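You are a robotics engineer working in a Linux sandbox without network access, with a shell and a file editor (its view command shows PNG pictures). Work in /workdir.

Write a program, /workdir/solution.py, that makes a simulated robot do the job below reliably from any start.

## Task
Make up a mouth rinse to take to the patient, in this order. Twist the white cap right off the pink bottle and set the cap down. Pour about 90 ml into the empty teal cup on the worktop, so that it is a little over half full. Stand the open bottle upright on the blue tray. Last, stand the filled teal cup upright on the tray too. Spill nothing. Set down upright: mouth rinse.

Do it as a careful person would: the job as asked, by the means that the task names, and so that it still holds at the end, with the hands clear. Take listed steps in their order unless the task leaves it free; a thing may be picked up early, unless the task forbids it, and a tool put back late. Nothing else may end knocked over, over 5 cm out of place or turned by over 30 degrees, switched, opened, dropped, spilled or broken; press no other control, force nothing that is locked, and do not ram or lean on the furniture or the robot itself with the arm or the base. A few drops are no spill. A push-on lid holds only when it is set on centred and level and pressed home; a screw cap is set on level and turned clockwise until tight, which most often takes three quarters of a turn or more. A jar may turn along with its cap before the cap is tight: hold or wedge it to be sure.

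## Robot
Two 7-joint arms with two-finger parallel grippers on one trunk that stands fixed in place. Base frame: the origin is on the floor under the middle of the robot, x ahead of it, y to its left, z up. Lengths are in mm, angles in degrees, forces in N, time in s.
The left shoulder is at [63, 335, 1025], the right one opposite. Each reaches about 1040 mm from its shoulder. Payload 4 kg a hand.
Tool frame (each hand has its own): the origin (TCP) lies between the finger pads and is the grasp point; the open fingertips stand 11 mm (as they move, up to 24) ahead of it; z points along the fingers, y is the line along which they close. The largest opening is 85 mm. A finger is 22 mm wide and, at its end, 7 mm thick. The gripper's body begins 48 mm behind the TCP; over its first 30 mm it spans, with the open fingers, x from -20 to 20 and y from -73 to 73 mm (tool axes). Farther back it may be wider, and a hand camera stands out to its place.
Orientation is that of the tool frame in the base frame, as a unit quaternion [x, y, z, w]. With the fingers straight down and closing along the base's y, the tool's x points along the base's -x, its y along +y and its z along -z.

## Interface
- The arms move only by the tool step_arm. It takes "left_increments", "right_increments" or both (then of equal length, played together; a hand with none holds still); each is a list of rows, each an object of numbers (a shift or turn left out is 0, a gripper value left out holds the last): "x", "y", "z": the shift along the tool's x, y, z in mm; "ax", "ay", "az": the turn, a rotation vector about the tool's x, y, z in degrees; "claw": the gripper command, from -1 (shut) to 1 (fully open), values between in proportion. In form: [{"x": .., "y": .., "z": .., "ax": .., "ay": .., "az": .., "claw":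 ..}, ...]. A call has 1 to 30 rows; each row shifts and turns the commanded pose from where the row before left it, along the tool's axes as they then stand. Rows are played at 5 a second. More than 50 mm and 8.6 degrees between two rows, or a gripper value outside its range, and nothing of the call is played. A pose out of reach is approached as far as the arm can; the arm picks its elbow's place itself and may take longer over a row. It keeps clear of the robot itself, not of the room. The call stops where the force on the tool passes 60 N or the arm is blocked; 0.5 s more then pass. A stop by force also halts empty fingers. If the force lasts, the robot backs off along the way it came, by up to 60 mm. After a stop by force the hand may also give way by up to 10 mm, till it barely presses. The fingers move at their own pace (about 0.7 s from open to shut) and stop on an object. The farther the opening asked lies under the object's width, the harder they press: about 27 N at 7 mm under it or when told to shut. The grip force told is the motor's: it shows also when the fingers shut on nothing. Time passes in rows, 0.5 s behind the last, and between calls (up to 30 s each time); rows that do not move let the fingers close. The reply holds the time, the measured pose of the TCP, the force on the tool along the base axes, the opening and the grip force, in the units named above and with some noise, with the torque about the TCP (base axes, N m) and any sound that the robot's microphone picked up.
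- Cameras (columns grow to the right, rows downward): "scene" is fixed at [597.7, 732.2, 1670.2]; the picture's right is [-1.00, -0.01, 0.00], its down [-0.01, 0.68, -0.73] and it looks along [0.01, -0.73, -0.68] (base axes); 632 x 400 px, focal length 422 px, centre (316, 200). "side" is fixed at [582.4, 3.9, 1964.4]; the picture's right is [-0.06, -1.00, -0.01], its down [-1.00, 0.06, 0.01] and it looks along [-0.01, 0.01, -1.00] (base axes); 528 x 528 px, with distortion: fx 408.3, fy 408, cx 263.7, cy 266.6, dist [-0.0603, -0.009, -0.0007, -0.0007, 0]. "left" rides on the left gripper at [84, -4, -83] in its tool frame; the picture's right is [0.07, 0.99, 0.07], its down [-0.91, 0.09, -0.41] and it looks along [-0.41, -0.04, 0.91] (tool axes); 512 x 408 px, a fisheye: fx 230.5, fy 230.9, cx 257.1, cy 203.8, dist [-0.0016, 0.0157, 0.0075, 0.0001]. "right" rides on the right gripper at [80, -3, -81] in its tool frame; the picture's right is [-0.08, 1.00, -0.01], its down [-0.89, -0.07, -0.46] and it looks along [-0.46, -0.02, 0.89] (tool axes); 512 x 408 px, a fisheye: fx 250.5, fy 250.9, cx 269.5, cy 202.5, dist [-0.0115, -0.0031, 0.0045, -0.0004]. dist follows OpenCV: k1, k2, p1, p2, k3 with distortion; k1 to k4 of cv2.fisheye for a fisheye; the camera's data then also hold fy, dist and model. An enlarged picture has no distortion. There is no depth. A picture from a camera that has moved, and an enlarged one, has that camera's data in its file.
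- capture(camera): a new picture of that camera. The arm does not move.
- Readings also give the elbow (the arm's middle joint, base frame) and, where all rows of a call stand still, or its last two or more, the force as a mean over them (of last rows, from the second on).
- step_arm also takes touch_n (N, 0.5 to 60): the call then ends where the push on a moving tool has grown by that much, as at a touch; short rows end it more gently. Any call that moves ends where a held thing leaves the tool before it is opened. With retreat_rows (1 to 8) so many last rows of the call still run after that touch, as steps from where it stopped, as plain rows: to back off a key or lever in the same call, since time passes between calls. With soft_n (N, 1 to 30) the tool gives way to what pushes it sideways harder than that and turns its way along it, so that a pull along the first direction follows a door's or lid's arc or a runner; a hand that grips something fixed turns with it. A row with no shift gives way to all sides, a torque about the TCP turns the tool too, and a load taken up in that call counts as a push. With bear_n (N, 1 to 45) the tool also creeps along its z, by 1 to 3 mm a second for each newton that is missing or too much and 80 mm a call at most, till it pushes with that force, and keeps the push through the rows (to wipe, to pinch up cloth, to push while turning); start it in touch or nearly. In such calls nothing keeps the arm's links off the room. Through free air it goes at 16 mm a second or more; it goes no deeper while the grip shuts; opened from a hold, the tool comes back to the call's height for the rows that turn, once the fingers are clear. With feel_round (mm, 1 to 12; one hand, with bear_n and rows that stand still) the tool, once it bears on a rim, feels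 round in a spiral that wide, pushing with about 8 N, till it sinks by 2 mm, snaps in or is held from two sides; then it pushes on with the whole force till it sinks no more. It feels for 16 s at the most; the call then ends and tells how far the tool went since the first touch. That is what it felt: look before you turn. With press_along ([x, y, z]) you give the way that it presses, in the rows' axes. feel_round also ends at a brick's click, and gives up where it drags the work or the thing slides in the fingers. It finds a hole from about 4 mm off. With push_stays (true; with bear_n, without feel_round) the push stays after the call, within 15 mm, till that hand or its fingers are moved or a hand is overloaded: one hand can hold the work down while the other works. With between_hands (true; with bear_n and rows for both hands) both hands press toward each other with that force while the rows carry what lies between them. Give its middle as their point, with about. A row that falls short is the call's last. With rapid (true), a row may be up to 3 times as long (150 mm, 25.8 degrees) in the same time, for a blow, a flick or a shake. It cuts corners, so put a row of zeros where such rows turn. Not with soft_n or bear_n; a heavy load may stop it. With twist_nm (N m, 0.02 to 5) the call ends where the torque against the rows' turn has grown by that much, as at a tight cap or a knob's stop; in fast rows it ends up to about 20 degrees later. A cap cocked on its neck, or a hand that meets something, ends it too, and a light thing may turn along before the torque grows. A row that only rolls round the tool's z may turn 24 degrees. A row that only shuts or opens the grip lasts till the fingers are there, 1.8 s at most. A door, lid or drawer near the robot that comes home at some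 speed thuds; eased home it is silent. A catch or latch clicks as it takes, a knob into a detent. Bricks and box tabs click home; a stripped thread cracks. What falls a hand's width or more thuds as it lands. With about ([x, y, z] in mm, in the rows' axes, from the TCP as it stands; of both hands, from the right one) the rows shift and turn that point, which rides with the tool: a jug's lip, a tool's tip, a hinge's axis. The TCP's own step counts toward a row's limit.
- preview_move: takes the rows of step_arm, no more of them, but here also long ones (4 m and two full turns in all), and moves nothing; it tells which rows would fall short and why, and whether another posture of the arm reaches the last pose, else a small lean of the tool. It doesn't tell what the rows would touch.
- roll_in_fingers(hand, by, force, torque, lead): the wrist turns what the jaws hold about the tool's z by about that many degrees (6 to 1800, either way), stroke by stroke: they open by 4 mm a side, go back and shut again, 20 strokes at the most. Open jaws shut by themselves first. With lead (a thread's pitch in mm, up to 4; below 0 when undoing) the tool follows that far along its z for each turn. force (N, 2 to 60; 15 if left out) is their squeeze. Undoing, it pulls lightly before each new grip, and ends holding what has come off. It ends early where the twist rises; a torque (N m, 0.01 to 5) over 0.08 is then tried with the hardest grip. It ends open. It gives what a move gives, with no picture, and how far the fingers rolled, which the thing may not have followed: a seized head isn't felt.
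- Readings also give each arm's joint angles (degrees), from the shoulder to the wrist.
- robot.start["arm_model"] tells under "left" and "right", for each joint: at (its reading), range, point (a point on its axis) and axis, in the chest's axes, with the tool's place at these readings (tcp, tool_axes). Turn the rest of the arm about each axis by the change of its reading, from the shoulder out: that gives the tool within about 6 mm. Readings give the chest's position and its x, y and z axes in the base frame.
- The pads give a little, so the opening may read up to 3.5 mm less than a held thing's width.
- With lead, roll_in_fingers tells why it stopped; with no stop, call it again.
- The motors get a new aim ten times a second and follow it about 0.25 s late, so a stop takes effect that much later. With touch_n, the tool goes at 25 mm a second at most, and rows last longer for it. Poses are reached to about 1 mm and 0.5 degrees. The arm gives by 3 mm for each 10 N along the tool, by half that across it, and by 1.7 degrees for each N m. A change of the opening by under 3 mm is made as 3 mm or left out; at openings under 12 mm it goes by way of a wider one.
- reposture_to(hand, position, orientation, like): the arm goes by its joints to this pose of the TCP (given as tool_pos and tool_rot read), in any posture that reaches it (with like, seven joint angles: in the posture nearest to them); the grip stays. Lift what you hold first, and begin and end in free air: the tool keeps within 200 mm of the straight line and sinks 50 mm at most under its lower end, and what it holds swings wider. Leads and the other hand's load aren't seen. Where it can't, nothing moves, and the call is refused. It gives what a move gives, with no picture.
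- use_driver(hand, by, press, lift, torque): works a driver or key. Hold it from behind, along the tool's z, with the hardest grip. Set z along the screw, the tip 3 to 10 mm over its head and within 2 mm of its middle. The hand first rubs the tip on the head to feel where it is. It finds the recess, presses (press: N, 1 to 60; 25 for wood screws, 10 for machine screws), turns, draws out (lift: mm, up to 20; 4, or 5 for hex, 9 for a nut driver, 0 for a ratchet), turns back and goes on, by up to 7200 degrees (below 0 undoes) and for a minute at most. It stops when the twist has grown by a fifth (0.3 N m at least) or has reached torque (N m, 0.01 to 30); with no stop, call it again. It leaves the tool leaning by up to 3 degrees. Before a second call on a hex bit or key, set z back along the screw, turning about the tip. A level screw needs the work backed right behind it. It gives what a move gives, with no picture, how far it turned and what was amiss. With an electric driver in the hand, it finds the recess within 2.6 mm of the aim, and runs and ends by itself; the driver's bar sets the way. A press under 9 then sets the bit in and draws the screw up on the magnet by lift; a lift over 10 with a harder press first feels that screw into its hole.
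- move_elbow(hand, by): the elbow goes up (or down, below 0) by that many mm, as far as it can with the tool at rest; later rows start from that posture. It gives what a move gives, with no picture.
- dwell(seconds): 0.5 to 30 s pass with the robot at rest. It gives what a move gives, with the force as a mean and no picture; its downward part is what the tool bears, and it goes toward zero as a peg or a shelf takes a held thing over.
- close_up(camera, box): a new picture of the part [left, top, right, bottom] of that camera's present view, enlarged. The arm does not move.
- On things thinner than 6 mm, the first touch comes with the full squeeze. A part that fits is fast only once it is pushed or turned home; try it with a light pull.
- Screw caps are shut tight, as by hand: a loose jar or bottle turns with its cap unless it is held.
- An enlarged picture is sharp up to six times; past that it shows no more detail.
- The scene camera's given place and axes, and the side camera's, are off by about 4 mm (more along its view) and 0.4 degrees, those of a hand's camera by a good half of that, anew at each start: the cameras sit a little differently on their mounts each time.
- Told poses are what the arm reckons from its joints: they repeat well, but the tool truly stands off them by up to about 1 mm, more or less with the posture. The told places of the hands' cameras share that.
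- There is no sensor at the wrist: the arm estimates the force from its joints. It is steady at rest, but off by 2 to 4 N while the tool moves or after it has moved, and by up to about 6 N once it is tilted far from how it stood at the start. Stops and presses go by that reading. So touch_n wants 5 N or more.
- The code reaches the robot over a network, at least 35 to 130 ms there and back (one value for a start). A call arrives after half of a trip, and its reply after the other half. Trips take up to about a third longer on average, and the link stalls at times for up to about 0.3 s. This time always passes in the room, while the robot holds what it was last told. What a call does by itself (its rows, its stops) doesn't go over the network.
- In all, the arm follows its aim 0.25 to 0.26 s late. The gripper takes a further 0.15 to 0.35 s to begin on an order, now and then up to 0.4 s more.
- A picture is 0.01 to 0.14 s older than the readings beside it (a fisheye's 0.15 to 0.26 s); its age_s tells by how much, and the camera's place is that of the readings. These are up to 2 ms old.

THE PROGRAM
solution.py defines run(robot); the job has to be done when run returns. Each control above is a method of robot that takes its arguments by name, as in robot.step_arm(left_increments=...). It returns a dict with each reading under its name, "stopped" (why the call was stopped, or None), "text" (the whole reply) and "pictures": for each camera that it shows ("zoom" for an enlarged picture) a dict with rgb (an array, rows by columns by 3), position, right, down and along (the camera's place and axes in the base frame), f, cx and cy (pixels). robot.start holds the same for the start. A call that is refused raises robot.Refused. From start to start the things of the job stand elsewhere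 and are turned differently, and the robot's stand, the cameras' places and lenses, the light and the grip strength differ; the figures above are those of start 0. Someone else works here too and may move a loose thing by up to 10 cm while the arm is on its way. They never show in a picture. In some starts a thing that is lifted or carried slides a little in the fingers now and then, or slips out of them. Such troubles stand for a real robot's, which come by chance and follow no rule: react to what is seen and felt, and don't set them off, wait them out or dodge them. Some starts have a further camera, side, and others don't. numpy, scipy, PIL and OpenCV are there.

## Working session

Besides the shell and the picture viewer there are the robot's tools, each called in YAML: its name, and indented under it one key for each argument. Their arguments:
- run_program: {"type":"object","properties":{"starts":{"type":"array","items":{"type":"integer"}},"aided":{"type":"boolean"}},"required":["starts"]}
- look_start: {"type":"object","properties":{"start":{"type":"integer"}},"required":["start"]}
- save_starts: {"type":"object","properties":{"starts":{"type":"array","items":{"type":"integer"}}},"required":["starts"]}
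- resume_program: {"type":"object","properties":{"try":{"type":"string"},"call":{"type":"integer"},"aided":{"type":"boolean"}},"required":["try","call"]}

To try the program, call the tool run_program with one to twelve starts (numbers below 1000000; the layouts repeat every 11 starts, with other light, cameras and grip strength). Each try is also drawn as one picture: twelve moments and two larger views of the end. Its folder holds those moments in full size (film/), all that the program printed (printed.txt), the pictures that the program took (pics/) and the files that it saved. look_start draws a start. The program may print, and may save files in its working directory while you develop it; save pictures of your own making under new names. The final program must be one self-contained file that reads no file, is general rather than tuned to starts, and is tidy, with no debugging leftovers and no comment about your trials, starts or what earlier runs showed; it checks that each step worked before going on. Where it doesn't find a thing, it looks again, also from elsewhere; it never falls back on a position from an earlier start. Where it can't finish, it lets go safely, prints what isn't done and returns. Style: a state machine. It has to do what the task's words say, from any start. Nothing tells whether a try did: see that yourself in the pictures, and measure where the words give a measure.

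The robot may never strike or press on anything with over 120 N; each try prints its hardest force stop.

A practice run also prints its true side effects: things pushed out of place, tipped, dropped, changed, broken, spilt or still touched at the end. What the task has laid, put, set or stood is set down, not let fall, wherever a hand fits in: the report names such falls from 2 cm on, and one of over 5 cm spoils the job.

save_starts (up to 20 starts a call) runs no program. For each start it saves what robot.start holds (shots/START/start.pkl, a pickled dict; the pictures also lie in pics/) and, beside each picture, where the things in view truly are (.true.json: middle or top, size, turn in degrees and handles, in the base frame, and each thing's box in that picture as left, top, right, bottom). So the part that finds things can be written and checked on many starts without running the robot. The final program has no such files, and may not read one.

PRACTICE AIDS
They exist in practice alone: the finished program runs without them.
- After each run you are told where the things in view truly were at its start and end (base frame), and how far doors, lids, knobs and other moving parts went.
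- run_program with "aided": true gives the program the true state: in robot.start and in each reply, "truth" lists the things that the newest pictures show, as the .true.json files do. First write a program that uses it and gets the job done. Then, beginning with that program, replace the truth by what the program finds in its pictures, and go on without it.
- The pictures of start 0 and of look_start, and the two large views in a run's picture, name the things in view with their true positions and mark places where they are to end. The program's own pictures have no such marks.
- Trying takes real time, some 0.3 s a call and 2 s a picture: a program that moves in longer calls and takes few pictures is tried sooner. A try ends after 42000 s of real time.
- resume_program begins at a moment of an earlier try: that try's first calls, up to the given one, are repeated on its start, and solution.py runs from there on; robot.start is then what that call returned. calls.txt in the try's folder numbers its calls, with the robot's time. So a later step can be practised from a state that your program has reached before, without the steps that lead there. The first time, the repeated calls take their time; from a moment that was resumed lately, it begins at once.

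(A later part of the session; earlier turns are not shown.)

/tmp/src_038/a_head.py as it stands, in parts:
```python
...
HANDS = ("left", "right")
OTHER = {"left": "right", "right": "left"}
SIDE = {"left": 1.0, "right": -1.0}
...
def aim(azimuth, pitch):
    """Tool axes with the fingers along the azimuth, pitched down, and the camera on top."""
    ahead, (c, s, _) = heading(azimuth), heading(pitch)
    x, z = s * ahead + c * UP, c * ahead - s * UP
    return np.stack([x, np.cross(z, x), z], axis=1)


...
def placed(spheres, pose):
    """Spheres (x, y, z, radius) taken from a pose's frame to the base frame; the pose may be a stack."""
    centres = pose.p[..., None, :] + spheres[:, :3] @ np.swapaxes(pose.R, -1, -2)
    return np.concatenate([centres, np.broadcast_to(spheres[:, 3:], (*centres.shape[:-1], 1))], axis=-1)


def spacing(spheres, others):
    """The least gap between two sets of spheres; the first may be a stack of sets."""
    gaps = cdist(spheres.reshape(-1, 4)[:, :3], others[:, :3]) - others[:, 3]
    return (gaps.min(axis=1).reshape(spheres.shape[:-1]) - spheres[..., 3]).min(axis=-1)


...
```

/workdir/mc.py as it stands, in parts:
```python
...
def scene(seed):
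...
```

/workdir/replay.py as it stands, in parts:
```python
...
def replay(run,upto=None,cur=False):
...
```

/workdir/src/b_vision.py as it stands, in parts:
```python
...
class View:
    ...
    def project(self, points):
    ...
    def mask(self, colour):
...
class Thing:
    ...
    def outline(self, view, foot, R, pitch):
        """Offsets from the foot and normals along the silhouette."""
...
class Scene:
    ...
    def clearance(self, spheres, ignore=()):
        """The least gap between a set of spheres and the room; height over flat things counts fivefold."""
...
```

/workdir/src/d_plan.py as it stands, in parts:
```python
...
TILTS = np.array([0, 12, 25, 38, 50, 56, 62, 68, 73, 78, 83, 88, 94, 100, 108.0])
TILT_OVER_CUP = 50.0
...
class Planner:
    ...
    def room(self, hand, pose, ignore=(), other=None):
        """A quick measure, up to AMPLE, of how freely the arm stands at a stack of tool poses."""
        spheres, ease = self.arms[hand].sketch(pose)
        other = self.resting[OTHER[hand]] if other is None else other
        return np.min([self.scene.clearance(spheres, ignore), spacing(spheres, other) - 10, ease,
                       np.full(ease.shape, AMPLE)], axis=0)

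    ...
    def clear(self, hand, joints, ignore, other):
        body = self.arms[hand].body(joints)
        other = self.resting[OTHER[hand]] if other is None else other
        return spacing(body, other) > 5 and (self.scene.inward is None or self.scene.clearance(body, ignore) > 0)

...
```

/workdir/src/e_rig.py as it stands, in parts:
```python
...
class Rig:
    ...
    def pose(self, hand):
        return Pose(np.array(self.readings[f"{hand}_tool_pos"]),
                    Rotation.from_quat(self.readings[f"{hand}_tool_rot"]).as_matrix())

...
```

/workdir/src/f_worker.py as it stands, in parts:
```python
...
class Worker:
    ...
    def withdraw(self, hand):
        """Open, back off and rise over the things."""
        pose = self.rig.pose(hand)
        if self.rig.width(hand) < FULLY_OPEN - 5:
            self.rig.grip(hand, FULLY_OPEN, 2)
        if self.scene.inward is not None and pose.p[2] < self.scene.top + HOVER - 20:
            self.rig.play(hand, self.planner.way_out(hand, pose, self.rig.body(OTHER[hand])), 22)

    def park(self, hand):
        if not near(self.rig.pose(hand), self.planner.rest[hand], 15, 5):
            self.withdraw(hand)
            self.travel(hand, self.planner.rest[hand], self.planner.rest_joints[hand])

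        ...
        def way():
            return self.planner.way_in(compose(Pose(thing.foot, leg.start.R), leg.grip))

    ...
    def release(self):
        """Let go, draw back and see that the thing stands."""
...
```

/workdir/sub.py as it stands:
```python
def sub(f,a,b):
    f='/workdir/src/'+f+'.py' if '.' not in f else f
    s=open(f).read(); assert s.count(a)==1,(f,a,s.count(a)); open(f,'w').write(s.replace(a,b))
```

```bash
cd /workdir && cat src/b_vision.py src/c_arm.py
```

```text
# ---------------------------------------------------------------- pictures

class View:
    """A picture with the camera that took it."""

    COLOURS = {"pink": (340, 24, 0.2, 0.42), "teal": (185, 20, 0.27, 0.0), "blue": (224, 17, 0.33, 0.1)}

    def __init__(self, camera, picture, mount, time=0.0):
        self.camera, self.mount, self.rgb = camera, mount, np.asarray(picture["rgb"])
        self.time = time - picture.get("age_s", 0.0)
        self.told_position = np.asarray(picture["position"], float)
        self.told_axes = np.array([picture["right"], picture["down"], picture["along"]], float)
        self.focal = np.array([picture["f"], picture.get("fy", picture["f"])])
        self.centre = np.array([picture["cx"], picture["cy"]]) - 0.5
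        self.model, self.dist = picture.get("model"), picture.get("dist")
        self.size = np.array(self.rgb.shape[1::-1])
        self.masks = {}
        self.correct(np.zeros(6))

    def correct(self, bias):
        """Apply the camera's mounting error: a shift and a small turn in the mount's axes."""
        self.spin = Rotation.from_rotvec(self.mount @ bias[3:]).as_matrix()
        self.position = self.told_position + self.mount @ bias[:3]
        self.axes = self.told_axes @ self.spin.T

    def project(self, points):
        local = (points - self.position) @ self.axes.T
        xy, z, k = local[..., :2], local[..., 2:], self.dist
        if self.model == "fisheye":
            r = np.linalg.norm(xy, axis=-1, keepdims=True) + 1e-9
            t = np.arctan2(r, z)
            xy = xy / r * t * np.polyval([k[3], k[2], k[1], k[0], 1], t * t)
        else:
            xy = xy / np.maximum(z, 1e-3)
            if k is not None:
                r2 = np.minimum((xy * xy).sum(axis=-1, keepdims=True), 1.5)
                xy = xy * np.polyval([k[4], k[1], k[0], 1], r2)
        return self.centre + self.focal * xy

    def sample(self, image, points, outside=0.0):
        """The image's values where the points show."""
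        pixels = self.project(points)
        return ndimage.map_coordinates(image, [pixels[..., 1], pixels[..., 0]], order=1, cval=outside)

    def shows(self, point):
        return self.sample(self.lit, np.asarray(point)[None])[0] > 0.5

    @cached_property
    def lit(self):
        """1 inside the lens's image circle."""
        if self.model != "fisheye":
            return np.ones(self.rgb.shape[:2], np.float32)
        rows, cols = np.indices(self.rgb.shape[:2])
        radius = np.hypot(cols - self.centre[0], rows - self.centre[1])
        return (radius < np.percentile(radius[self.rgb.max(axis=2) > 50], 99.8) - 5).astype(np.float32)

    @cached_property
    def balanced(self):
        """The picture with its grey background scaled to (1, 1, 1)."""
        rgb = cv2.GaussianBlur(self.rgb.astype(np.float32), (0, 0), 0.9)
        few = rgb[::4, ::4].reshape(-1, 3)
        top = few.max(axis=1)
        grey = few[(few.mean(axis=1) > 55) & (top - few.min(axis=1) < 0.27 * top)]
        if len(grey) < 50:
            return rgb / 128
        cast = np.median(grey / grey.mean(axis=1, keepdims=True), axis=0)
        return (rgb / (cast * np.median(grey))).astype(np.float32)

    @cached_property
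    def hsv(self):
        return cv2.cvtColor(self.balanced, cv2.COLOR_RGB2HSV)

    @cached_property
    def black(self):
        """Dark colourless parts, such as the grippers."""
        return ((self.hsv[..., 2] < 0.36) & (self.hsv[..., 1] < 0.3)).astype(np.float32)

    def mask(self, colour):
        if colour not in self.masks:
            hue, spread, saturation, value = self.COLOURS[colour]
            h, s, v = np.moveaxis(self.hsv, 2, 0)
            mask = (np.abs((h - hue + 180) % 360 - 180) < spread) & (s > saturation) & (v > value)
            mask = cv2.morphologyEx((mask * self.lit).astype(np.uint8), cv2.MORPH_OPEN, np.ones((3, 3)))
            mask = ndimage.binary_fill_holes(mask)
            self.masks[colour] = cv2.GaussianBlur(mask.astype(np.float32), (0, 0), 0.8)
        return self.masks[colour]


def lathe(outline, skip=(0, 0), straight=(0.0, 0.0), closed=True):
    """Points and normals of an outline swept round an axis or round a rectangle."""
    edges = np.diff(outline, axis=0).astype(float)
    slopes = np.degrees(np.arctan2(-edges[:, 0], edges[:, 1]))
    section = []
    for corner, edge, slope in zip(outline, edges, slopes):
        section += [(*(corner + t * edge), slope) for t in np.arange(0, 1, 3 / np.linalg.norm(edge))]
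    for corner, low, high in zip(outline, [-90, *slopes], [*slopes, 90 if closed else slopes[-1]]):
        section += [(*corner, slope) for slope in np.arange(low, high, 6)]
    r, z, slope = np.array([s for s in section if not skip[0] < s[1] < skip[1]]).T[..., None]
    straight = np.array([*straight, 0.0])
    ring = [(heading(a), np.sign(heading(a)) * straight) for a in np.arange(2.5, 360, 5)]
    if straight.any():
        ring += [(heading(a), (heading(a) + t * heading(a + 90)) * straight)
                 for a in (0, 90, 180, 270) for t in np.linspace(-1, 1, 30)]
    c, s = np.cos(np.radians(slope)), np.sin(np.radians(slope))
    return (np.concatenate([offset + r * out + z * UP for out, offset in ring]),
            np.concatenate([c * out + s * UP for out, _ in ring]))


Fit = namedtuple("Fit", "foot R share count")


class Thing:
    """A coloured thing of known shape, found in pictures by its outline."""

    def __init__(self, name, colour, surface, radius, height, middle):
        self.name, self.colour = name, colour
        self.points, self.normals = surface
        self.unit_radius, self.unit_height, self.unit_middle = radius, height, middle
        self.foot, self.R, self.scale = None, np.eye(3), 1.0
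        self.stay = 0  # counts the places at which it has stood

    radius = property(lambda self: self.unit_radius * self.scale)
    height = property(lambda self: self.unit_height * self.scale)
    middle = property(lambda self: self.unit_middle * self.scale)

    def outline(self, view, foot, R, pitch):
        """Offsets from the foot and normals along the silhouette."""
        points, normals = self.scale * self.points @ R.T, self.normals @ R.T
        rays = unit(foot + points - view.position)
        facing = np.abs((rays * normals).sum(axis=1))
        near = np.flatnonzero(facing < 0.06)
        near = near[np.argsort(facing[near])]
        cells = np.round(rays[near] * np.linalg.norm(foot + R[:, 2] * self.middle - view.position) / pitch)
        keep = near[np.unique(cells, axis=0, return_index=True)[1]]
        return points[keep], normals[keep]

    def search(self, view, foot, span):
        """The place near foot, on the same level, where the silhouette matches best."""
        points, normals = self.outline(view, foot, self.R, 9)
        steps = np.arange(-span, span + 1, 6)
        places = foot + plane_grid(steps, steps).reshape(-1, 1, 3)
        mask = view.mask(self.colour)
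        score = view.sample(mask, places + points - 5 * normals) - view.sample(mask, places + points + 5 * normals)
        return places[np.argmax(score.mean(axis=1)), 0]

    def fit(self, view, foot, R, axes=()):
        """Shift the shape, and turn it about the given axes, till it lies on the colour's edge."""
        mask, share, count = view.mask(self.colour), 0.0, 0
        axes = np.reshape(axes, (-1, 3))
        for reach in (14, 10, 6, 4, 3):
            points, normals = self.outline(view, foot, R, 3)
            along = np.linspace(-reach, reach, 29)
            probes = (foot + points)[:, None] + along[:, None] * normals[:, None]
            level = view.sample(mask, probes) - 0.5
            leaves = (level[:, :-1] > 0) & (level[:, 1:] <= 0)
            at = np.argmin(np.where(leaves, np.abs(along[:-1] + along[1:]), np.inf), axis=1)
            rows = np.arange(len(at))
            inner, outer = level[rows, at], level[rows, at + 1]
            gap = along[at] + (along[1] - along[0]) * inner / np.maximum(inner - outer, 1e-6)
            gap = np.where(leaves[rows, at], gap, 0.0)
            beyond = foot + points + (gap + 2.5)[:, None] * normals
            in_sight = (view.sample(view.black, beyond) < 0.5) & (view.sample(view.lit, beyond) > 0.5)
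            good = leaves[rows, at] & in_sight
            if good.sum() < 12:
                return Fit(foot, R, 0.0, 0)
            pivot = R[:, 2] * self.middle
            slope = np.hstack([normals, np.cross(points - pivot, normals) @ axes.T / 100])[good]
            gap, change = gap[good], np.zeros(slope.shape[1])
            for _ in range(6):
                weighted = slope.T / (1 + ((gap - slope @ change) / (0.2 * reach)) ** 2)
                change = np.linalg.solve(weighted @ slope + 1e-4 * reach ** 2 * np.eye(len(change)), weighted @ gap)
            spin = Rotation.from_rotvec(change[3:] @ axes / 100).as_matrix()
            foot, R = foot + change[:3] + pivot - spin @ pivot, spin @ R
            count = int((np.abs(gap - slope @ change) < 2).sum())
            share = count / max(in_sight.sum(), 0.6 * len(points))
        return Fit(foot, R, share, count)

    def find(self, view, foot, span):
        return self.fit(view, self.search(view, foot, span), self.R)


class Tray(Thing):
    def __init__(self):
        surface = lathe(TRAY_OUTLINE, straight=TRAY_HALF - TRAY_CORNER)
        super().__init__("tray", "blue", surface, np.linalg.norm(TRAY_HALF), TRAY_HEIGHT, 12)

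    def find(self, view, foot, span):
        steps = np.arange(-span - self.radius, span + self.radius, 3)
        grid = foot + plane_grid(steps, steps)
        labels, count = ndimage.label(view.sample(view.mask(self.colour), grid + self.middle * UP) > 0.5)
        if not count:
            return Fit(foot, self.R, 0.0, 0)
        blob = grid[labels == 1 + np.argmax(np.bincount(labels.ravel())[1:])]
        centre, (a, b), angle = cv2.minAreaRect(blob[:, :2].astype(np.float32))
        guesses = [(np.array([*centre, foot[2]]), turn(UP, angle + (90 if a < b else 0))), (foot, self.R)]
        return max((self.fit(view, *guess, axes=UP) for guess in guesses), key=lambda fit: fit.share)

    def outside(self, points):
        """How far points lie outside the rim, seen from above; negative within."""
        over = np.abs((points - self.foot) @ self.R)[..., :2] - (TRAY_HALF - TRAY_CORNER) * self.scale
        return (np.linalg.norm(np.maximum(over, 0), axis=-1) + np.minimum(over.max(axis=-1), 0)
                - TRAY_CORNER * self.scale)


CELL = 5
MAP = plane_grid(np.arange(150, 1350, CELL), np.arange(-1100, 1100, CELL))


def agreed_place(views, colour, z, size):
    """Where on a level most cameras see the colour, and how well they agree there."""
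    grid = MAP[::2, ::2] + z * UP
    seen = np.array([view.sample(view.mask(colour), grid) for view in views])
    open_ = np.array([view.sample(view.lit * (1 - view.black), grid) for view in views])
    votes, vetoes = seen.sum(axis=0), (open_ * (1 - seen)).sum(axis=0)
    agreement = ndimage.uniform_filter(np.maximum(votes - 1, 0) / (1 + vetoes), size // (2 * CELL))
    return grid[np.unravel_index(np.argmax(agreement), agreement.shape)], agreement.max()


Sighting = namedtuple("Sighting", "thing stay raised camera mount origin ray blur")


class Scene:
    """What is known of the worktop and of the things on it."""

    def __init__(self):
        self.bottle = Thing("bottle", "pink", lathe(BOTTLE_OUTLINE, LABEL_SPAN, closed=False),
                            BOTTLE_RADIUS, CAP_TOP, 125)
        self.cup = Thing("cup", "teal", lathe(CUP_OUTLINE), CUP_RADIUS, CUP_HEIGHT, 55)
        self.tray = Tray()
        self.things = (self.tray, self.bottle, self.cup)
        self.top = None  # the worktop's height
        self.inward = self.front = self.wall = None  # its edges, as distances along inward
        self.clutter = []  # (height, distance map) of whatever else stands on it
        self.cap = None  # where the cap was set down
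        self.sightings, self.bias = [], {}

    def level(self, place):
        """The height of what a thing stands on there."""
        return self.top + (TRAY_FLOOR * self.tray.scale if self.tray.outside(place) < -15 else 0.0)

    def rough(self, views):
        """First places from whole pictures; False if a thing does not show."""
        found = {top: [agreed_place(views, thing.colour, top + thing.middle, size)
                       for thing, size in zip(self.things, (200, 90, 80))] for top in np.arange(740.0, 1000, 10)}
        top = max(found, key=lambda z: sum(agreement for _, agreement in found[z]))
        if min(agreement for _, agreement in found[top]) < 0.15:
            return False
        self.top = top
        for thing, (place, _) in zip(self.things, found[top]):
            thing.foot = place - thing.middle * UP
        return True

    def note(self, thing, view, fit):
        """Keep a sighting as the vector from the camera as told to the middle of a unit-scale thing."""
        ray = view.spin.T @ (fit.foot + thing.middle * UP - view.position) / thing.scale
        raised = 0.0 if thing is self.tray else self.level(fit.foot) - self.top
        self.sightings.append(Sighting(thing, thing.stay, raised, view.camera, view.mount,
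                                       view.told_position, ray, 0.8 / fit.share ** 2))

    def adjust(self):
        """Solve all sightings together for places, sizes, worktop height and camera errors."""
        cameras = sorted({s.camera for s in self.sightings})
        stays = {(s.thing, s.stay): s.origin + s.ray * s.thing.scale for s in self.sightings}
        keys = list(stays)
        camera = [cameras.index(s.camera) for s in self.sightings]
        stay = [keys.index((s.thing, s.stay)) for s in self.sightings]
        kind = [self.things.index(s.thing) for s in self.sightings]
        raised, mount, origin, ray, blur = (np.array([getattr(s, name) for s in self.sightings])
                                            for name in ("raised", "mount", "origin", "ray", "blur"))
        middle = np.array([s.thing.unit_middle for s in self.sightings])
        spread = np.array([np.repeat((2.0, 0.004) if c in HANDS else (4.0, 0.006), 3) for c in cameras])
        far = np.linalg.norm(ray, axis=1)

        def unpack(x):
            errors, places = np.split(x[4:], [spread.size])
            return x[0], 1 + x[1:4] / 100, errors.reshape(-1, 6), places.reshape(-1, 2)

        def misfit(x):
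            top, scales, errors, places = unpack(x)
            shift, spin = (np.einsum("nij,nj->ni", mount, part[camera]) for part in np.hsplit(errors * spread, 2))
            miss = (origin + shift + (ray + np.cross(spin, ray)) * scales[kind, None]
                    - np.column_stack([places[stay], top + raised + middle * scales[kind]]))
            depth = (miss * unit(ray)).sum(axis=1)
            across = (miss - depth[:, None] * unit(ray)) / (blur * (0.7 + far / 2000))[:, None]
            return np.concatenate([across.ravel(), depth / (blur * 0.03 * far), errors.ravel(),
                                   (scales - scales.mean()) / 0.015, [(scales.mean() - 1) / 0.06]])

        guess = np.concatenate([[self.top], np.zeros(3 + spread.size), *(p[:2] for p in stays.values())])
        self.top, scales, errors, places = unpack(least_squares(misfit, guess, loss="soft_l1", f_scale=2).x)
        self.bias = dict(zip(cameras, errors * spread))
        for thing, scale in zip(self.things, scales):
            thing.scale = scale
            if (thing, thing.stay) in stays:
                thing.foot = np.array([*places[keys.index((thing, thing.stay))], self.top])
                if thing is not self.tray:
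                    thing.foot[2] = self.level(thing.foot)

    def find_edges(self, views):
        """The dark strip at the foot of the wall, and the front edge parallel to it."""
        ground = MAP + self.top * UP
        middle = np.mean([thing.foot for thing in self.things], axis=0)
        near = flat_distance(ground, middle) < 620
        slopes, seen = [], []
        for view in views:
            shade = np.log(view.sample(view.balanced.mean(axis=2), ground) + 0.1)
            plain = view.lit * (1 - view.black) * (view.hsv[..., 1] < 0.25)
            seen.append(ndimage.binary_erosion(view.sample(plain, ground) > 0.5, iterations=2)[near])
            slopes.append(np.stack(np.gradient(ndimage.gaussian_filter(shade, 0.7)), axis=-1)[near])
        slopes, seen = np.array(slopes), np.array(seen)

        def profile(angle, value):
            bins = np.clip(np.round(ground[near] @ heading(angle) / CELL), 0, 399).astype(int)
            total = np.bincount(bins, (value(slopes @ heading(angle)[:2]) * seen).sum(axis=0), 400)
            return ndimage.gaussian_filter1d(total / (np.bincount(bins, seen.sum(axis=0), 400) + 150), 0.7)

        distance, lines = np.arange(400) * CELL, []
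        for angle in np.arange(-65, 65, 0.5):
            depths = [thing.foot @ heading(angle) for thing in self.things]
            score = profile(angle, lambda slope: np.clip(-slope, -0.08, 0.08))
            score *= (distance > max(depths) + 30) & (distance < min(depths) + 1.1 * WORKTOP_DEPTH)
            lines.append((score.max(), angle, distance[np.argmax(score)]))
        _, angle, self.wall = max(lines)
        self.inward = heading(angle)
        expected = self.wall - WORKTOP_DEPTH * self.tray.scale
        score = profile(angle, lambda slope: np.minimum(np.abs(slope), 0.06))
        self.front = distance[np.argmax(score * np.exp(-((distance - expected) / 50) ** 2))]

    def inside_edges(self, points):
        depth = points @ self.inward
        return np.minimum(depth - self.front, self.wall - depth)

    def bare_map(self, view):
        """Per map cell: 1 where this view shows bare worktop, -1 where something else, 0 if it can't tell."""
        ground = MAP + self.top * UP
        shade = np.log(view.sample(view.balanced.mean(axis=2), ground) + 0.1).astype(np.float32)
        slope = np.hypot(*np.gradient(ndimage.gaussian_filter(cv2.medianBlur(shade, 5), 0.6)))
        known = np.zeros(shade.shape, np.uint8)
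        for thing in self.things:
            shadow = self.cast(view, thing.foot + thing.scale * thing.points[::5] @ thing.R.T * (1, 1, 1.15))
            cv2.fillConvexPoly(known, cv2.convexHull(np.clip(shadow[:, ::-1], -2000, 2000).astype(np.int32)), 1)
        usable = ((view.sample(view.lit, ground) > 0.99) & (self.inside_edges(ground) > 25)
                  & ~ndimage.binary_dilation(known, iterations=3))
        smooth = usable & (slope < 0.022)
        disc = cv2.getStructuringElement(cv2.MORPH_ELLIPSE, (7, 7))
        labels, _ = ndimage.label(cv2.erode(smooth.astype(np.uint8), disc))
        beside = labels[ndimage.binary_dilation(known, iterations=12)]
        bare = cv2.dilate(np.isin(labels, beside[beside > 0]).astype(np.uint8), disc) > 0
        bare = ndimage.binary_dilation(bare, iterations=2, mask=smooth)
        bare |= (view.sample(view.mask("blue"), ground) > 0.5) & (self.tray.outside(ground) < 20)
        return np.where(bare, 1.0, -1.0 * ndimage.binary_erosion(usable, iterations=2))

    def cast(self, view, points):
        """The map cells that lie behind points as the view sees them."""
        rays = points - view.position
        ground = view.position + rays * (self.top - view.position[2]) / np.minimum(rays[..., 2:], -1)
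        return (ground - MAP[0, 0])[..., :2] / CELL

    def find_clutter(self, views):
        """Whatever else stands on the worktop: the space through which no camera sees it bare."""
        maps = [self.bare_map(view) for view in views]

        def objections(height):
            """How many views are blocked at that height; -1 where one of them sees through."""
            cells = [np.moveaxis(self.cast(view, MAP + (self.top + height) * UP), -1, 0) for view in views]
            votes = np.array([ndimage.map_coordinates(m, c, order=0) for m, c in zip(maps, cells)])
            return np.where(votes.max(axis=0) > 0, -1, -votes.sum(axis=0))

        free = (self.tray.outside(MAP) < 10) | (self.inside_edges(MAP) < 25)
        for thing in (self.bottle, self.cup):
            free |= flat_distance(MAP, thing.foot) < thing.radius + 20
        base, lower, upper, above = map(objections, (5, 35, 72, 130))
        base = ndimage.binary_dilation(ndimage.binary_opening(base > 0, np.ones((4, 4))), iterations=3)
        low = ndimage.binary_opening((base & (np.maximum(lower, upper) > 0) | (upper > 1)) & ~free, np.ones((4, 4)))
        tall = ndimage.binary_opening(low & (above > 0), np.ones((7, 7)))
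        tall = ndimage.binary_propagation(tall, mask=low & (above >= 0))
        self.clutter = [(height, ndimage.distance_transform_edt(~cells) * CELL - 8)
                        for height, cells in ((105, low), (260, tall)) if cells.any()]

    def find_cap(self, view, place, span):
        """The nearest lone thing of the cap's size on the worktop round a place; None if there is none."""
        steps = np.arange(-span, span, 2.0)
        grid = plane_grid(place[0] + steps, place[1] + steps, self.top)
        shade = np.log(view.sample(view.balanced.mean(axis=2), grid + CAP_HEIGHT / 2 * UP) + 0.1)
        slope = ndimage.gaussian_gradient_magnitude(shade, 0.8)
        labels, _ = ndimage.label(ndimage.binary_dilation(slope > 0.014 + 2.5 * np.median(slope), np.ones((7, 7))))
        found = [grid[box].mean(axis=(0, 1)) for box in ndimage.find_objects(labels) if shade[box].mean() > -0.5
                 and all(19 <= side.stop - side.start <= 38 and 0 < side.start and side.stop < len(steps) for side in box)]
        return min((spot for spot in found if self.inside_edges(spot) > 0 and self.tray.outside(spot) > 0),
                   key=lambda spot: flat_distance(spot, place), default=None)

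    def ground(self, spheres):
        """The height of the flat things under each sphere."""
        points, reach = spheres[..., :3], spheres[..., 3] + 10
        outside = self.tray.outside(points)
        raised = np.abs(outside + 4) < reach + 4
        if self.cap is not None:
            raised |= flat_distance(points, self.cap) < reach + CAP_RADIUS
        return self.top + self.tray.scale * np.where(raised, TRAY_HEIGHT, (outside < 0) * TRAY_FLOOR)

    def clearance(self, spheres, ignore=()):
        """The least gap between a set of spheres and the room; height over flat things counts fivefold."""
        points, radii = spheres[..., :3], spheres[..., 3]
        depth, height = points @ self.inward, points[..., 2] - self.top
        gaps = [self.wall - depth, solid_gap(self.wall - CABINET_DEPTH - depth, CABINET_HEIGHT - height)]
        gaps += [solid_gap(flat_distance(points, thing.foot) - thing.radius, height - thing.height) - 6
                 for thing in (self.bottle, self.cup) if thing not in ignore]
        cell = np.clip((points - MAP[0, 0])[..., :2] / CELL + 0.5, 0, np.array(MAP.shape[:2]) - 1).astype(int)
        gaps += [solid_gap(beside[cell[..., 0], cell[..., 1]], height - top) for top, beside in self.clutter]
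        over = points[..., 2] - radii - self.ground(spheres)
        return np.minimum(np.min(gaps, axis=0) - radii, 5 * (over - 2)).min(axis=-1)


class Gauge:
    """Reads the cup's contents from where the grey liquid meets the teal far wall."""

    def __init__(self, cup, view, foot):
        heights = np.arange(CUP_FLOOR, CUP_HEIGHT - 4, 0.5)
        radii = np.interp(heights, CUP_OUTLINE[:, 1], CUP_OUTLINE[:, 0]) - CUP_WALL
        volumes = np.cumsum(np.pi * radii ** 2 * 0.5) * cup.scale ** 3 / 1000
        away = np.array([heading(azimuth_of(foot - view.position) + a) for a in np.arange(-56, 57, 2)])
        wall = foot + cup.scale * (radii[:, None, None] * away + heights[:, None, None] * UP)
        rays = wall - view.position
        at_rim = view.position + rays * (foot[2] + cup.height - view.position[2]) / rays[..., 2:]
        shown = flat_distance(at_rim, foot) < cup.radius - 5
        rows = shown.sum(axis=1) > 16
        self.wall, self.shown, self.volumes = wall[rows], shown[rows], volumes[rows]

    def read(self, view):
        """The volume in the cup; 0 while the liquid is too low to show."""
        red, green, blue = (view.sample(plane, self.wall) for plane in np.moveaxis(view.balanced, 2, 0))
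        grey = red / ((green + blue) / 2 + 0.05)
        hidden = ~self.shown | (grey > 1.15)
        picks = np.arange(len(grey)), (~hidden).sum(axis=1) // 3
        grey, red = (np.sort(np.where(hidden, 1.0, values), axis=1)[picks] for values in (grey, red))
        wet = np.cumsum(np.clip(10 * (grey - 0.5), -1, 1))
        if wet.max() < 1.5:
            return 0.0
        edge = -ndimage.gaussian_filter1d(grey + 0.5 * np.log(red + 0.08), 2.5, order=1, mode="nearest")
        return float(self.volumes[np.argmax(edge[:np.argmax(wet) + 4])])

# ---------------------------------------------------------------- arms

# Spheres (x, y, z, radius) round one half of the open hand, in its tool frame.
HALF_HAND = np.array([(0, 46, 2, 11), (0, 50, -18, 13), (0, 55, -40, 19), (0, 52, -62, 22), (0, 30, -80, 24),
                      (80, 0, -101, 26), (55, 28, -155, 27), (-50, 11, -91, 8), (-50, 11, -114, 8),
                      (0, 0, -125, 40), (0, 0, -165, 42), (0, 0, -210, 45), (0, 0, -260, 48), (0, 0, -312, 52)], float)
HAND = np.unique(np.vstack([HALF_HAND, HALF_HAND * (1, -1, 1, 1)]), axis=0)


class Arm:
    """The kinematics of one arm, and the room that it takes."""

    def __init__(self, hand, readings):
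        model, chest = readings["arm_model"][hand], np.array(readings["chest axes"])
        self.at = self.joints = np.array(model["at"])
        self.low, self.high = (np.array(model["range"]) + (3, -3)).T
        self.points = np.array(readings["chest position"]) + np.array([*model["point"], model["tcp"]]) @ chest
        self.axes = unit(np.array(model["axis"]) @ chest)
        self.tool = (np.array(model["tool_axes"]) @ chest).T
        self.shoulder = self.points[1]
        self.upper, self.fore, self.hand = np.linalg.norm(np.diff(self.points[1::2], axis=0), axis=1)

    def chain(self, joints):
        """The joints' points followed by the TCP, the joints' axes, and the tool's axes."""
        turns = Rotation.from_rotvec(self.axes * np.radians(joints - self.at)[:, None]).as_matrix()
        frames = np.array(list(itertools.accumulate(turns, np.matmul)))
        links = np.einsum("nij,nj->ni", frames, self.points[1:] - self.points[:-1])
        points = np.cumsum(np.vstack([self.points[0], links]), axis=0)
        return points, np.einsum("nij,nj->ni", frames, self.axes), frames[-1] @ self.tool

    def pose(self, joints):
        points, _, R = self.chain(joints)
        return Pose(points[-1], R)

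    def solve(self, pose, joints, free=1.0, rounds=8):
        """The joints that the least motion takes to the pose, as the controller finds them; else None."""
        for _ in range(rounds):
            points, axes, R = self.chain(joints)
            miss = np.concatenate([(pose.p - points[-1]) / 300, Rotation.from_matrix(pose.R @ R.T).as_rotvec()])
            if np.linalg.norm(miss) < 2e-3:
                return joints
            slope = np.vstack([np.cross(axes, points[-1] - points[:-1]).T / 300, axes.T]) * free
            step = slope.T @ np.linalg.solve(slope @ slope.T + 1e-3 * np.eye(6), miss)
            joints = np.clip(joints + np.degrees(step) * min(1, 0.35 / np.abs(step).max()), self.low, self.high)
        return None

    def postures(self, pose):
        """Joints that reach the pose: first with the elbow up, then with it swung aside."""
        wrist = pose.p - self.hand * pose.R[:, 2]
        swing = azimuth_of(wrist - self.shoulder) - azimuth_of(self.points[5] - self.shoulder)
        for swivel in (0, 25, -25, 55, -55):
            found = []
            for bend in (-60, 60):
                seed = np.array([self.at[0] + self.axes[0, 2] * swing, 35, swivel, 90, 0, bend, 0])
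                found.append(self.solve(pose, seed, np.arange(7) != 2, 30))
            found = [joints for joints in found if joints is not None and np.abs(joints[4::2]).max() < 125]
            if found:
                yield min(found, key=lambda joints: np.abs(joints[4::2]).sum())

    def spheres(self, pose, elbow):
        """Spheres round hand and arm; works on stacks of poses."""
        wrist, elbow = (pose.p - self.hand * pose.R[..., 2])[..., None, :], elbow[..., None, :]
        parts = np.linspace(0.2, 1, 5)[:, None]
        links = np.concatenate([wrist + parts * (elbow - wrist), elbow + parts * (self.shoulder - elbow)], axis=-2)
        return np.concatenate([placed(HAND, pose), np.insert(links, 3, 55, axis=-1)], axis=-2)

    def body(self, joints):
        points, _, R = self.chain(joints)
        return self.spheres(Pose(points[-1], R), points[3])

    def sketch(self, pose):
        """The spheres with the elbow up, and by how much the poses lie within reach."""
        wrist = pose.p - self.hand * pose.R[..., 2]
        span = np.linalg.norm(wrist - self.shoulder, axis=-1, keepdims=True)
        out, part = (wrist - self.shoulder) / span, (span ** 2 + self.upper ** 2 - self.fore ** 2) / (2 * span)
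        rise = np.sqrt(np.maximum(self.upper ** 2 - part ** 2, 0))
        elbow = self.shoulder + part * out + rise * unit(UP - out * out[..., 2:])
        bend = np.degrees(np.arccos(np.clip((unit(wrist - elbow) * pose.R[..., 2]).sum(axis=-1), -1, 1)))
        ease = np.min([span[..., 0] - 260, 1.5 * (self.upper + self.fore - 6 - span[..., 0]), 3 * (113 - bend),
                       flat_distance(wrist, UP) - 170], axis=0)
        return self.spheres(pose, elbow), ease
```

```bash
cd /workdir && cat > t30.py <<'E'
from replay import *
job,ns=replay('044_start30',128)
v=ns['views'][-1]; print(v.file,v.call)
cup=job.scene.cup
fit=cup.fit(v,cup.foot,cup.R); print(fit, cup.foot, v.position, job.rig.pose('right').p)
im=cv2.imread(v.file); print(im.shape)
m=(v.mask('teal')*255).astype(np.uint8); m=cv2.cvtColor(m,cv2.COLOR_GRAY2BGR)
for f,c in((cup.foot,(0,0,255)),(fit.foot,(0,255,0))):
    p,_=cup.outline(v,f,cup.R,3)
    for q in v.project(f+p): cv2.circle(m,tuple(int(x) for x in q),1,c,-1)
cv2.imwrite('o.png',np.hstack([im,m]))
E
python t30.py
```

```text
POUR: the cup does not show under the bottle
/workdir/runs/044_start30/pics/147_zoom.png 127
Fit(foot=array([905.36127011, 522.48078426, 876.71646558]), R=array([[1., 0., 0.],
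       [0., 1., 0.],
       [0., 0., 1.]]), share=np.float64(0.47115384615384615), count=49) [905.24051575 521.97597432 877.12332718] [ 649.08220273  318.99911727 1301.02122884] [ 692.9  345.7 1197.8]
(512, 512, 3)
```

View /workdir/o.png

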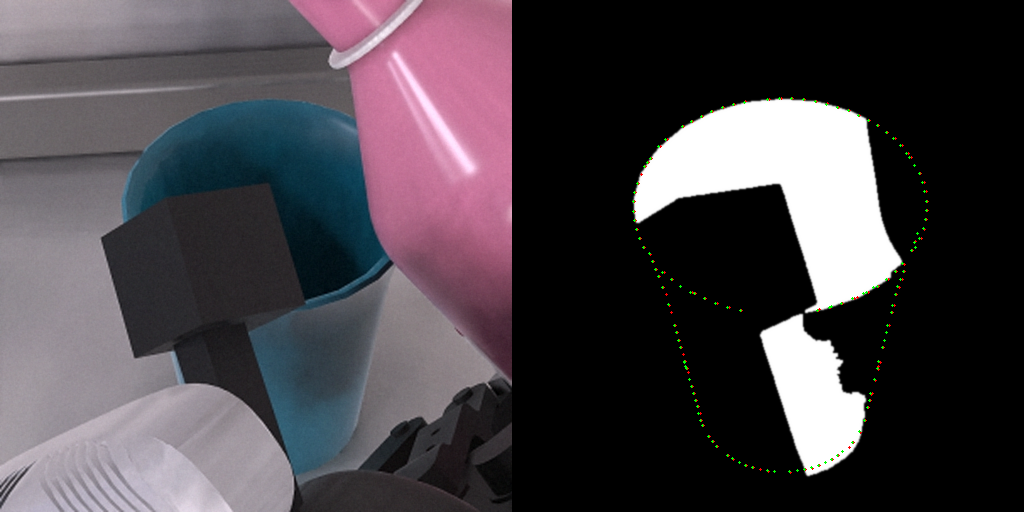

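```bash
cd /workdir
cat mc.py; cat > e1.py <<'E'
from sub import sub
sub('a_head','from contextlib import contextmanager','from contextlib import contextmanager, suppress')
sub('d_plan','''    def clear(self, hand, joints, ignore, other):
        body = self.arms[hand].body(joints)
        other = self.resting[OTHER[hand]] if other is None else other
        return spacing(body, other) > 5 and (self.scene.inward is None or self.scene.clearance(body, ignore) > 0)
''','''    def gap(self, hand, joints, ignore, other):
        """What the arm has to spare against the other arm and the room."""
        body = self.arms[hand].body(joints)
        other = self.resting[OTHER[hand]] if other is None else other
        return min(spacing(body, other) - 5, np.inf if self.scene.inward is None else self.scene.clearance(body, ignore))
''')
sub('d_plan','or not self.clear(hand, reached, ignore, other):','or self.gap(hand, reached, ignore, other) <= 0:')
sub('d_plan','''        """Postures to pass on the way by the joints from one posture to another; None if no way is free."""
''','''        """Postures to pass on the way by the joints from one posture to another; None if no way is free.

        An arm that starts with nothing to spare may go as long as it gains room.
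        """
''')
sub('d_plan','''            if all(self.clear(hand, between, (), other)
                   for a, b in zip(way, way[1:]) for between in np.linspace(a, b, 16)[1:]):
''','''            passed = [joints, *(between for a, b in zip(way, way[1:]) for between in np.linspace(a, b, 16)[1:])]
            gaps = (self.gap(hand, between, (), other) for between in passed)
            if all(after > min(before, 0) for before, after in itertools.pairwise(gaps)):
''')
sub('d_plan','''            scores = np.where(room > 15, 0.5 * room''','''            sight = np.array([(*(-far * aim(0, dip)[:, 2]), 28 * (1 - far / distance)) for far in range(20, distance, 20)])
            room *= spacing(placed(sight, ways), pourer[TILTS >= TILT_OVER_CUP].reshape(-1, 4)) > 0
            scores = np.where(room > 15, 0.5 * room''')
sub('f_worker','''        """The hand that is farther out on its own side makes way first."""
        for hand in sorted(HANDS, key=lambda hand: -SIDE[hand] * self.rig.pose(hand).p[1]):
            self.park(hand)
''','''        """The hand that is farther out on its own side makes way first, if it can."""
        first, second = sorted(HANDS, key=lambda hand: -SIDE[hand] * self.rig.pose(hand).p[1])
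        with suppress(Trouble):
            self.park(first)
        self.park(second)
        self.park(first)
''')
sub('g_job','''self.free_holding_hand, self.park_both, self.park_both):''','''self.free_holding_hand, self.park_both):''')
sub('g_job','''            self.withdraw(OTHER[hand])
            self.release()''','''            with suppress(Trouble):
                self.park(OTHER[hand])
            self.release()''')
E
python e1.py; python -V; grep -n "clear(" src/*.py exp/*.py mc.py tp.py dev.py; grep -E "seen|touch|==" runs/041_start29/log.txt | cut -c1-170 | sed -n 1,40p
```

```text
# Monte Carlo of the planner: python mc.py seed0 seed1
import copy,traceback
exec(open('tp.py').read().split("if __name__=='__main__':\n    for s in map")[0])
L=(0,1,2,3,4,5,6,7,8,10,20); B={}
def scene(seed):
    rng=np.random.default_rng(seed); s=L[seed%11]
    if s not in B: sc,_,D=build(s); B[s]=sc,D['start']
    base,start=B[s]
    while True:
        sc=copy.deepcopy(base)
        for t in sc.things:
            t.foot=t.foot+rng.uniform(20,110)*heading(rng.uniform(0,360))*(0.6 if t is sc.tray else 1)
        sc.tray.R=turn(UP,rng.uniform(-40,40))@sc.tray.R
        ok=all(sc.inside_edges(t.foot)>50 and sc.tray.outside(t.foot)>50 and sc.clearance(np.array([[*(t.foot+60*UP),0]]),[t])>55 for t in (sc.bottle,sc.cup))
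        pts=sc.tray.foot+sc.tray.points[::40]@sc.tray.R.T
        if ok and sc.inside_edges(pts).min()>0 and sc.clearance(np.insert(pts+60*UP,3,0,axis=1))>5: return s,sc,start
if __name__=='__main__':
  for seed in range(int(sys.argv[1]),int(sys.argv[2])) if sys.argv[1]!='=' else map(int,sys.argv[2:]):
    s,sc,start=scene(seed); d=' '.join('%s(%d,%d)'%(t.name[0],*t.foot[:2]) for t in sc.things); log=[]; t0=time.time()
    try: ok=sim(sc,start,log)
    except Exception: ok=False; log.append(traceback.format_exc()[-300:].replace('\n',' '))
    print(seed,s,ok,'%.0fs'%(time.time()-t0),d,' | '.join(log),flush=True)
Python 3.13.15
dev.py:63:    _J.clear(); _REC.clear(); _J['j']=Job(robot); t0=time.process_time()
[  0.0 #0] == survey
[ 21.2 #22] == stand_bottle
[ 49.2 #35]   seen [-0.2  0.  79.3] p10.0 sh0.98 had [ 0.   0.  79.1] p10.0 w 85.2 0.0  believed-true [0.8 1.1] z -3.5 tilt 0
[ 52.6 #39]   seen [-0.1  0.  78.7] p10.0 sh0.98 had [ 0.   0.  79.1] p10.0 w 65.6 25.4 le:0.0/0.97  believed-true [0.4 0.3] z -3.4 tilt 0
[ 54.5 #42]   seen [ 1.1  0.  81.2] p10.0 sh0.96 had [ 0.   0.  79.1] p10.0 w 65.2 24.7 le:0.7/0.97  believed-true [1.3 0.7] z -0.9 tilt 1
[ 56.5 #45]   seen [ 0.1  0.  81.1] p10.0 sh0.96 had [ 1.1  0.  81.2] p10.0 w 65.2 24.5 le:0.6/0.96  believed-true [-0.3 -0.6] z -2.9 tilt 1
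[ 58.6 #48]   seen [ 1.   0.  81.2] p10.0 sh0.96 had [ 1.1  0.  81.2] p10.0 w 65.2 24.4 le:0.5/0.96  believed-true [0.  0.2] z -3.0 tilt 1
[ 60.7 #51]   seen [ 3.6  0.  87.4] p10.0 sh0.92 had [ 1.1  0.  81.2] p10.0 w 65.2 24.1 le:2.6/0.94  believed-true [1.3 0.6] z 4.6 tilt 3
[ 62.8 #54]   seen [ 4.6  0.  88.7] p10.0 sh0.93 had [ 3.6  0.  87.4] p10.0 w 65.2 24.4 le:2.6/0.88  believed-true [ 0.9 -0.4] z -0.7 tilt 3
[ 64.9 #57]   seen [ 3.5  0.  87.6] p10.0 sh0.93 had [ 3.6  0.  87.4] p10.0 w 65.2 24.5 le:2.8/0.88  believed-true [-0.1 -1. ] z -1.2 tilt 3
[ 68.6 #61]   touch True dz 1.8 [-1.1, 1.9, 0.2]
[ 68.6 #61] == uncap
[115.4 #71] == lay_cap
[122.6 #74]   touch True dz 3.1 [0.2, 0.0, 0.7]
[135.3 #82] == offer
[140.2 #87]   seen [ 3.   0.  91.1] p13.3 sh0.96 had [ 3.6  0.  87.4] p13.3 w 65.2 24.6 le:3.3/0.95  believed-true [-0.4 -0.7] z 2.4 tilt 4
[142.3 #90]   seen [ 5.7  0.  96.5] p13.3 sh0.82 had [ 3.   0.  91.1] p13.3 w 65.2 24.2 le:2.0/0.94  believed-true [1.2 0.9] z 3.4 tilt 2
[144.4 #93]   seen [ 6.4  0.  96.9] p13.3 sh0.86 had [ 5.7  0.  96.5] p13.3 w 65.2 23.9 le:2.1/0.96  believed-true [-0.6 -1.5] z -1.6 tilt 3
[146.6 #96]   seen [ 5.7  0.  96.2] p13.3 sh0.89 had [ 5.7  0.  96.5] p13.3 w 65.2 24.2 le:1.8/0.96  believed-true [-0.9 -1.1] z -2.5 tilt 2
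[149.1 #99]   seen [  4.9   0.  103.2] p17.3 sh0.80 had [ 5.7  0.  96.5] p17.3 w 65.2 24.4 le:4.0/0.95  believed-true [ 0.3 -0.9] z 6.6 tilt 4
[151.6 #102]   seen [  5.7   0.  102.5] p17.3 sh0.77 had [  4.9   0.  103.2] p17.3 w 65.2 23.8 le:0.4/0.91  believed-true [0.7 0.2] z -2.9 tilt 0
[151.6 #104] == pour
[158.7 #113]   seen [  6.    0.  102.3] p17.3 sh0.77 had [  4.9   0.  103.2] p17.3 w 65.2 24.1 le:-0.2/0.96  believed-true [0.8 0.3] z -3.6 tilt 0
[164.3 #116]   seen [  5.6   0.  103.3] p17.3 sh0.86 had [  4.9   0.  103.2] p17.3 w 65.2 24.8 sc:0.6/1.00  believed-true [0.6 0.5] z 29.4 tilt 50
[211.0 #187] == bottle_to_tray
[213.9 #192]   seen [  2.9   0.  117.7] p20.5 sh0.41 had [  4.9   0.  103.2] p20.5 w 65.2 24.2 le:3.2/0.71  believed-true [3.5 4.3] z 11.9 tilt 4
[216.0 #195]   seen [  4.4   0.  117.4] p20.5 sh0.42 had [  2.9   0.  117.7] p20.5 w 65.2 24.4 le:0.0/0.94  believed-true [6.  5.5] z -4.7 tilt 1
[218.2 #198]   seen None sh0.39 had [  2.9   0.  117.7] p20.5 w 65.2 24.3 le:1.9/0.95  believed-true [6.5 6. ] z 1.8 tilt 2
[218.2 #200]   seen [  3.7   0.  121.2] p20.5 sh0.45 had [  2.9   0.  117.7] p20.5 w 65.2 24.3 le:1.9/0.94  believed-true [6.5 6. ] z 1.8 tilt 2
[222.7 #203]   touch True dz 1.3 [-0.4, 1.9, 1.1]
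[237.8 #208] == bottle_to_tray
[255.2 #219]   seen [-0.1 -0.  78.9] p10.0 sh0.96 had [ 0.  0. 79.] p10.0 w 85.2 0.0  believed-true [1.3 1. ] z -3.4 tilt 0
[258.5 #223]   seen [-0.3 -0.  79.9] p10.0 sh0.92 had [ 0.  0. 79.] p10.0 w 67.2 25.9 ri:0.1/0.92  believed-true [1.1 0.1] z -2.4 tilt 0
[260.9 #226]   seen [-0.2 -0.  80. ] p10.0 sh0.94 had [ 0.  0. 79.] p10.0 w 67.2 25.5 ri:-0.1/0.94  believed-true [ 1.4 -0.1] z -3.0 tilt 0
[263.2 #229]   seen [-0.3 -0.  79.9] p10.0 sh0.90 had [ 0.  0. 79.] p10.0 w 67.2 25.5 sc:0.3/0.92  believed-true [1.4 0.2] z -2.3 tilt 0
[265.5 #232]   seen [ 0.5 -0.  81. ] p10.0 sh0.88 had [ 0.  0. 79.] p10.0 w 67.2 25.4 sc:1.1/0.82  believed-true [2.2 1.3] z -1.9 tilt 1
[267.8 #235]   seen [ 0.5 -0.  81.2] p10.0 sh0.92 had [ 0.5 -0.  81. ] p10.0 w 67.2 25.5 sc:1.0/0.80  believed-true [1.3 1.5] z -3.6 tilt 1
[271.8 #239]   touch True dz -0.1 [-1.1, 2.6, -1.3]
[276.7 #242] == cup_to_tray
[290.4 #253]   seen [-9.6  0.  26. ] p28.0 sh0.79 had [-10.    0.   27.7] p28.0 w 85.2 0.1  believed-true [1.4 0.5] z -4.4 tilt 0
```

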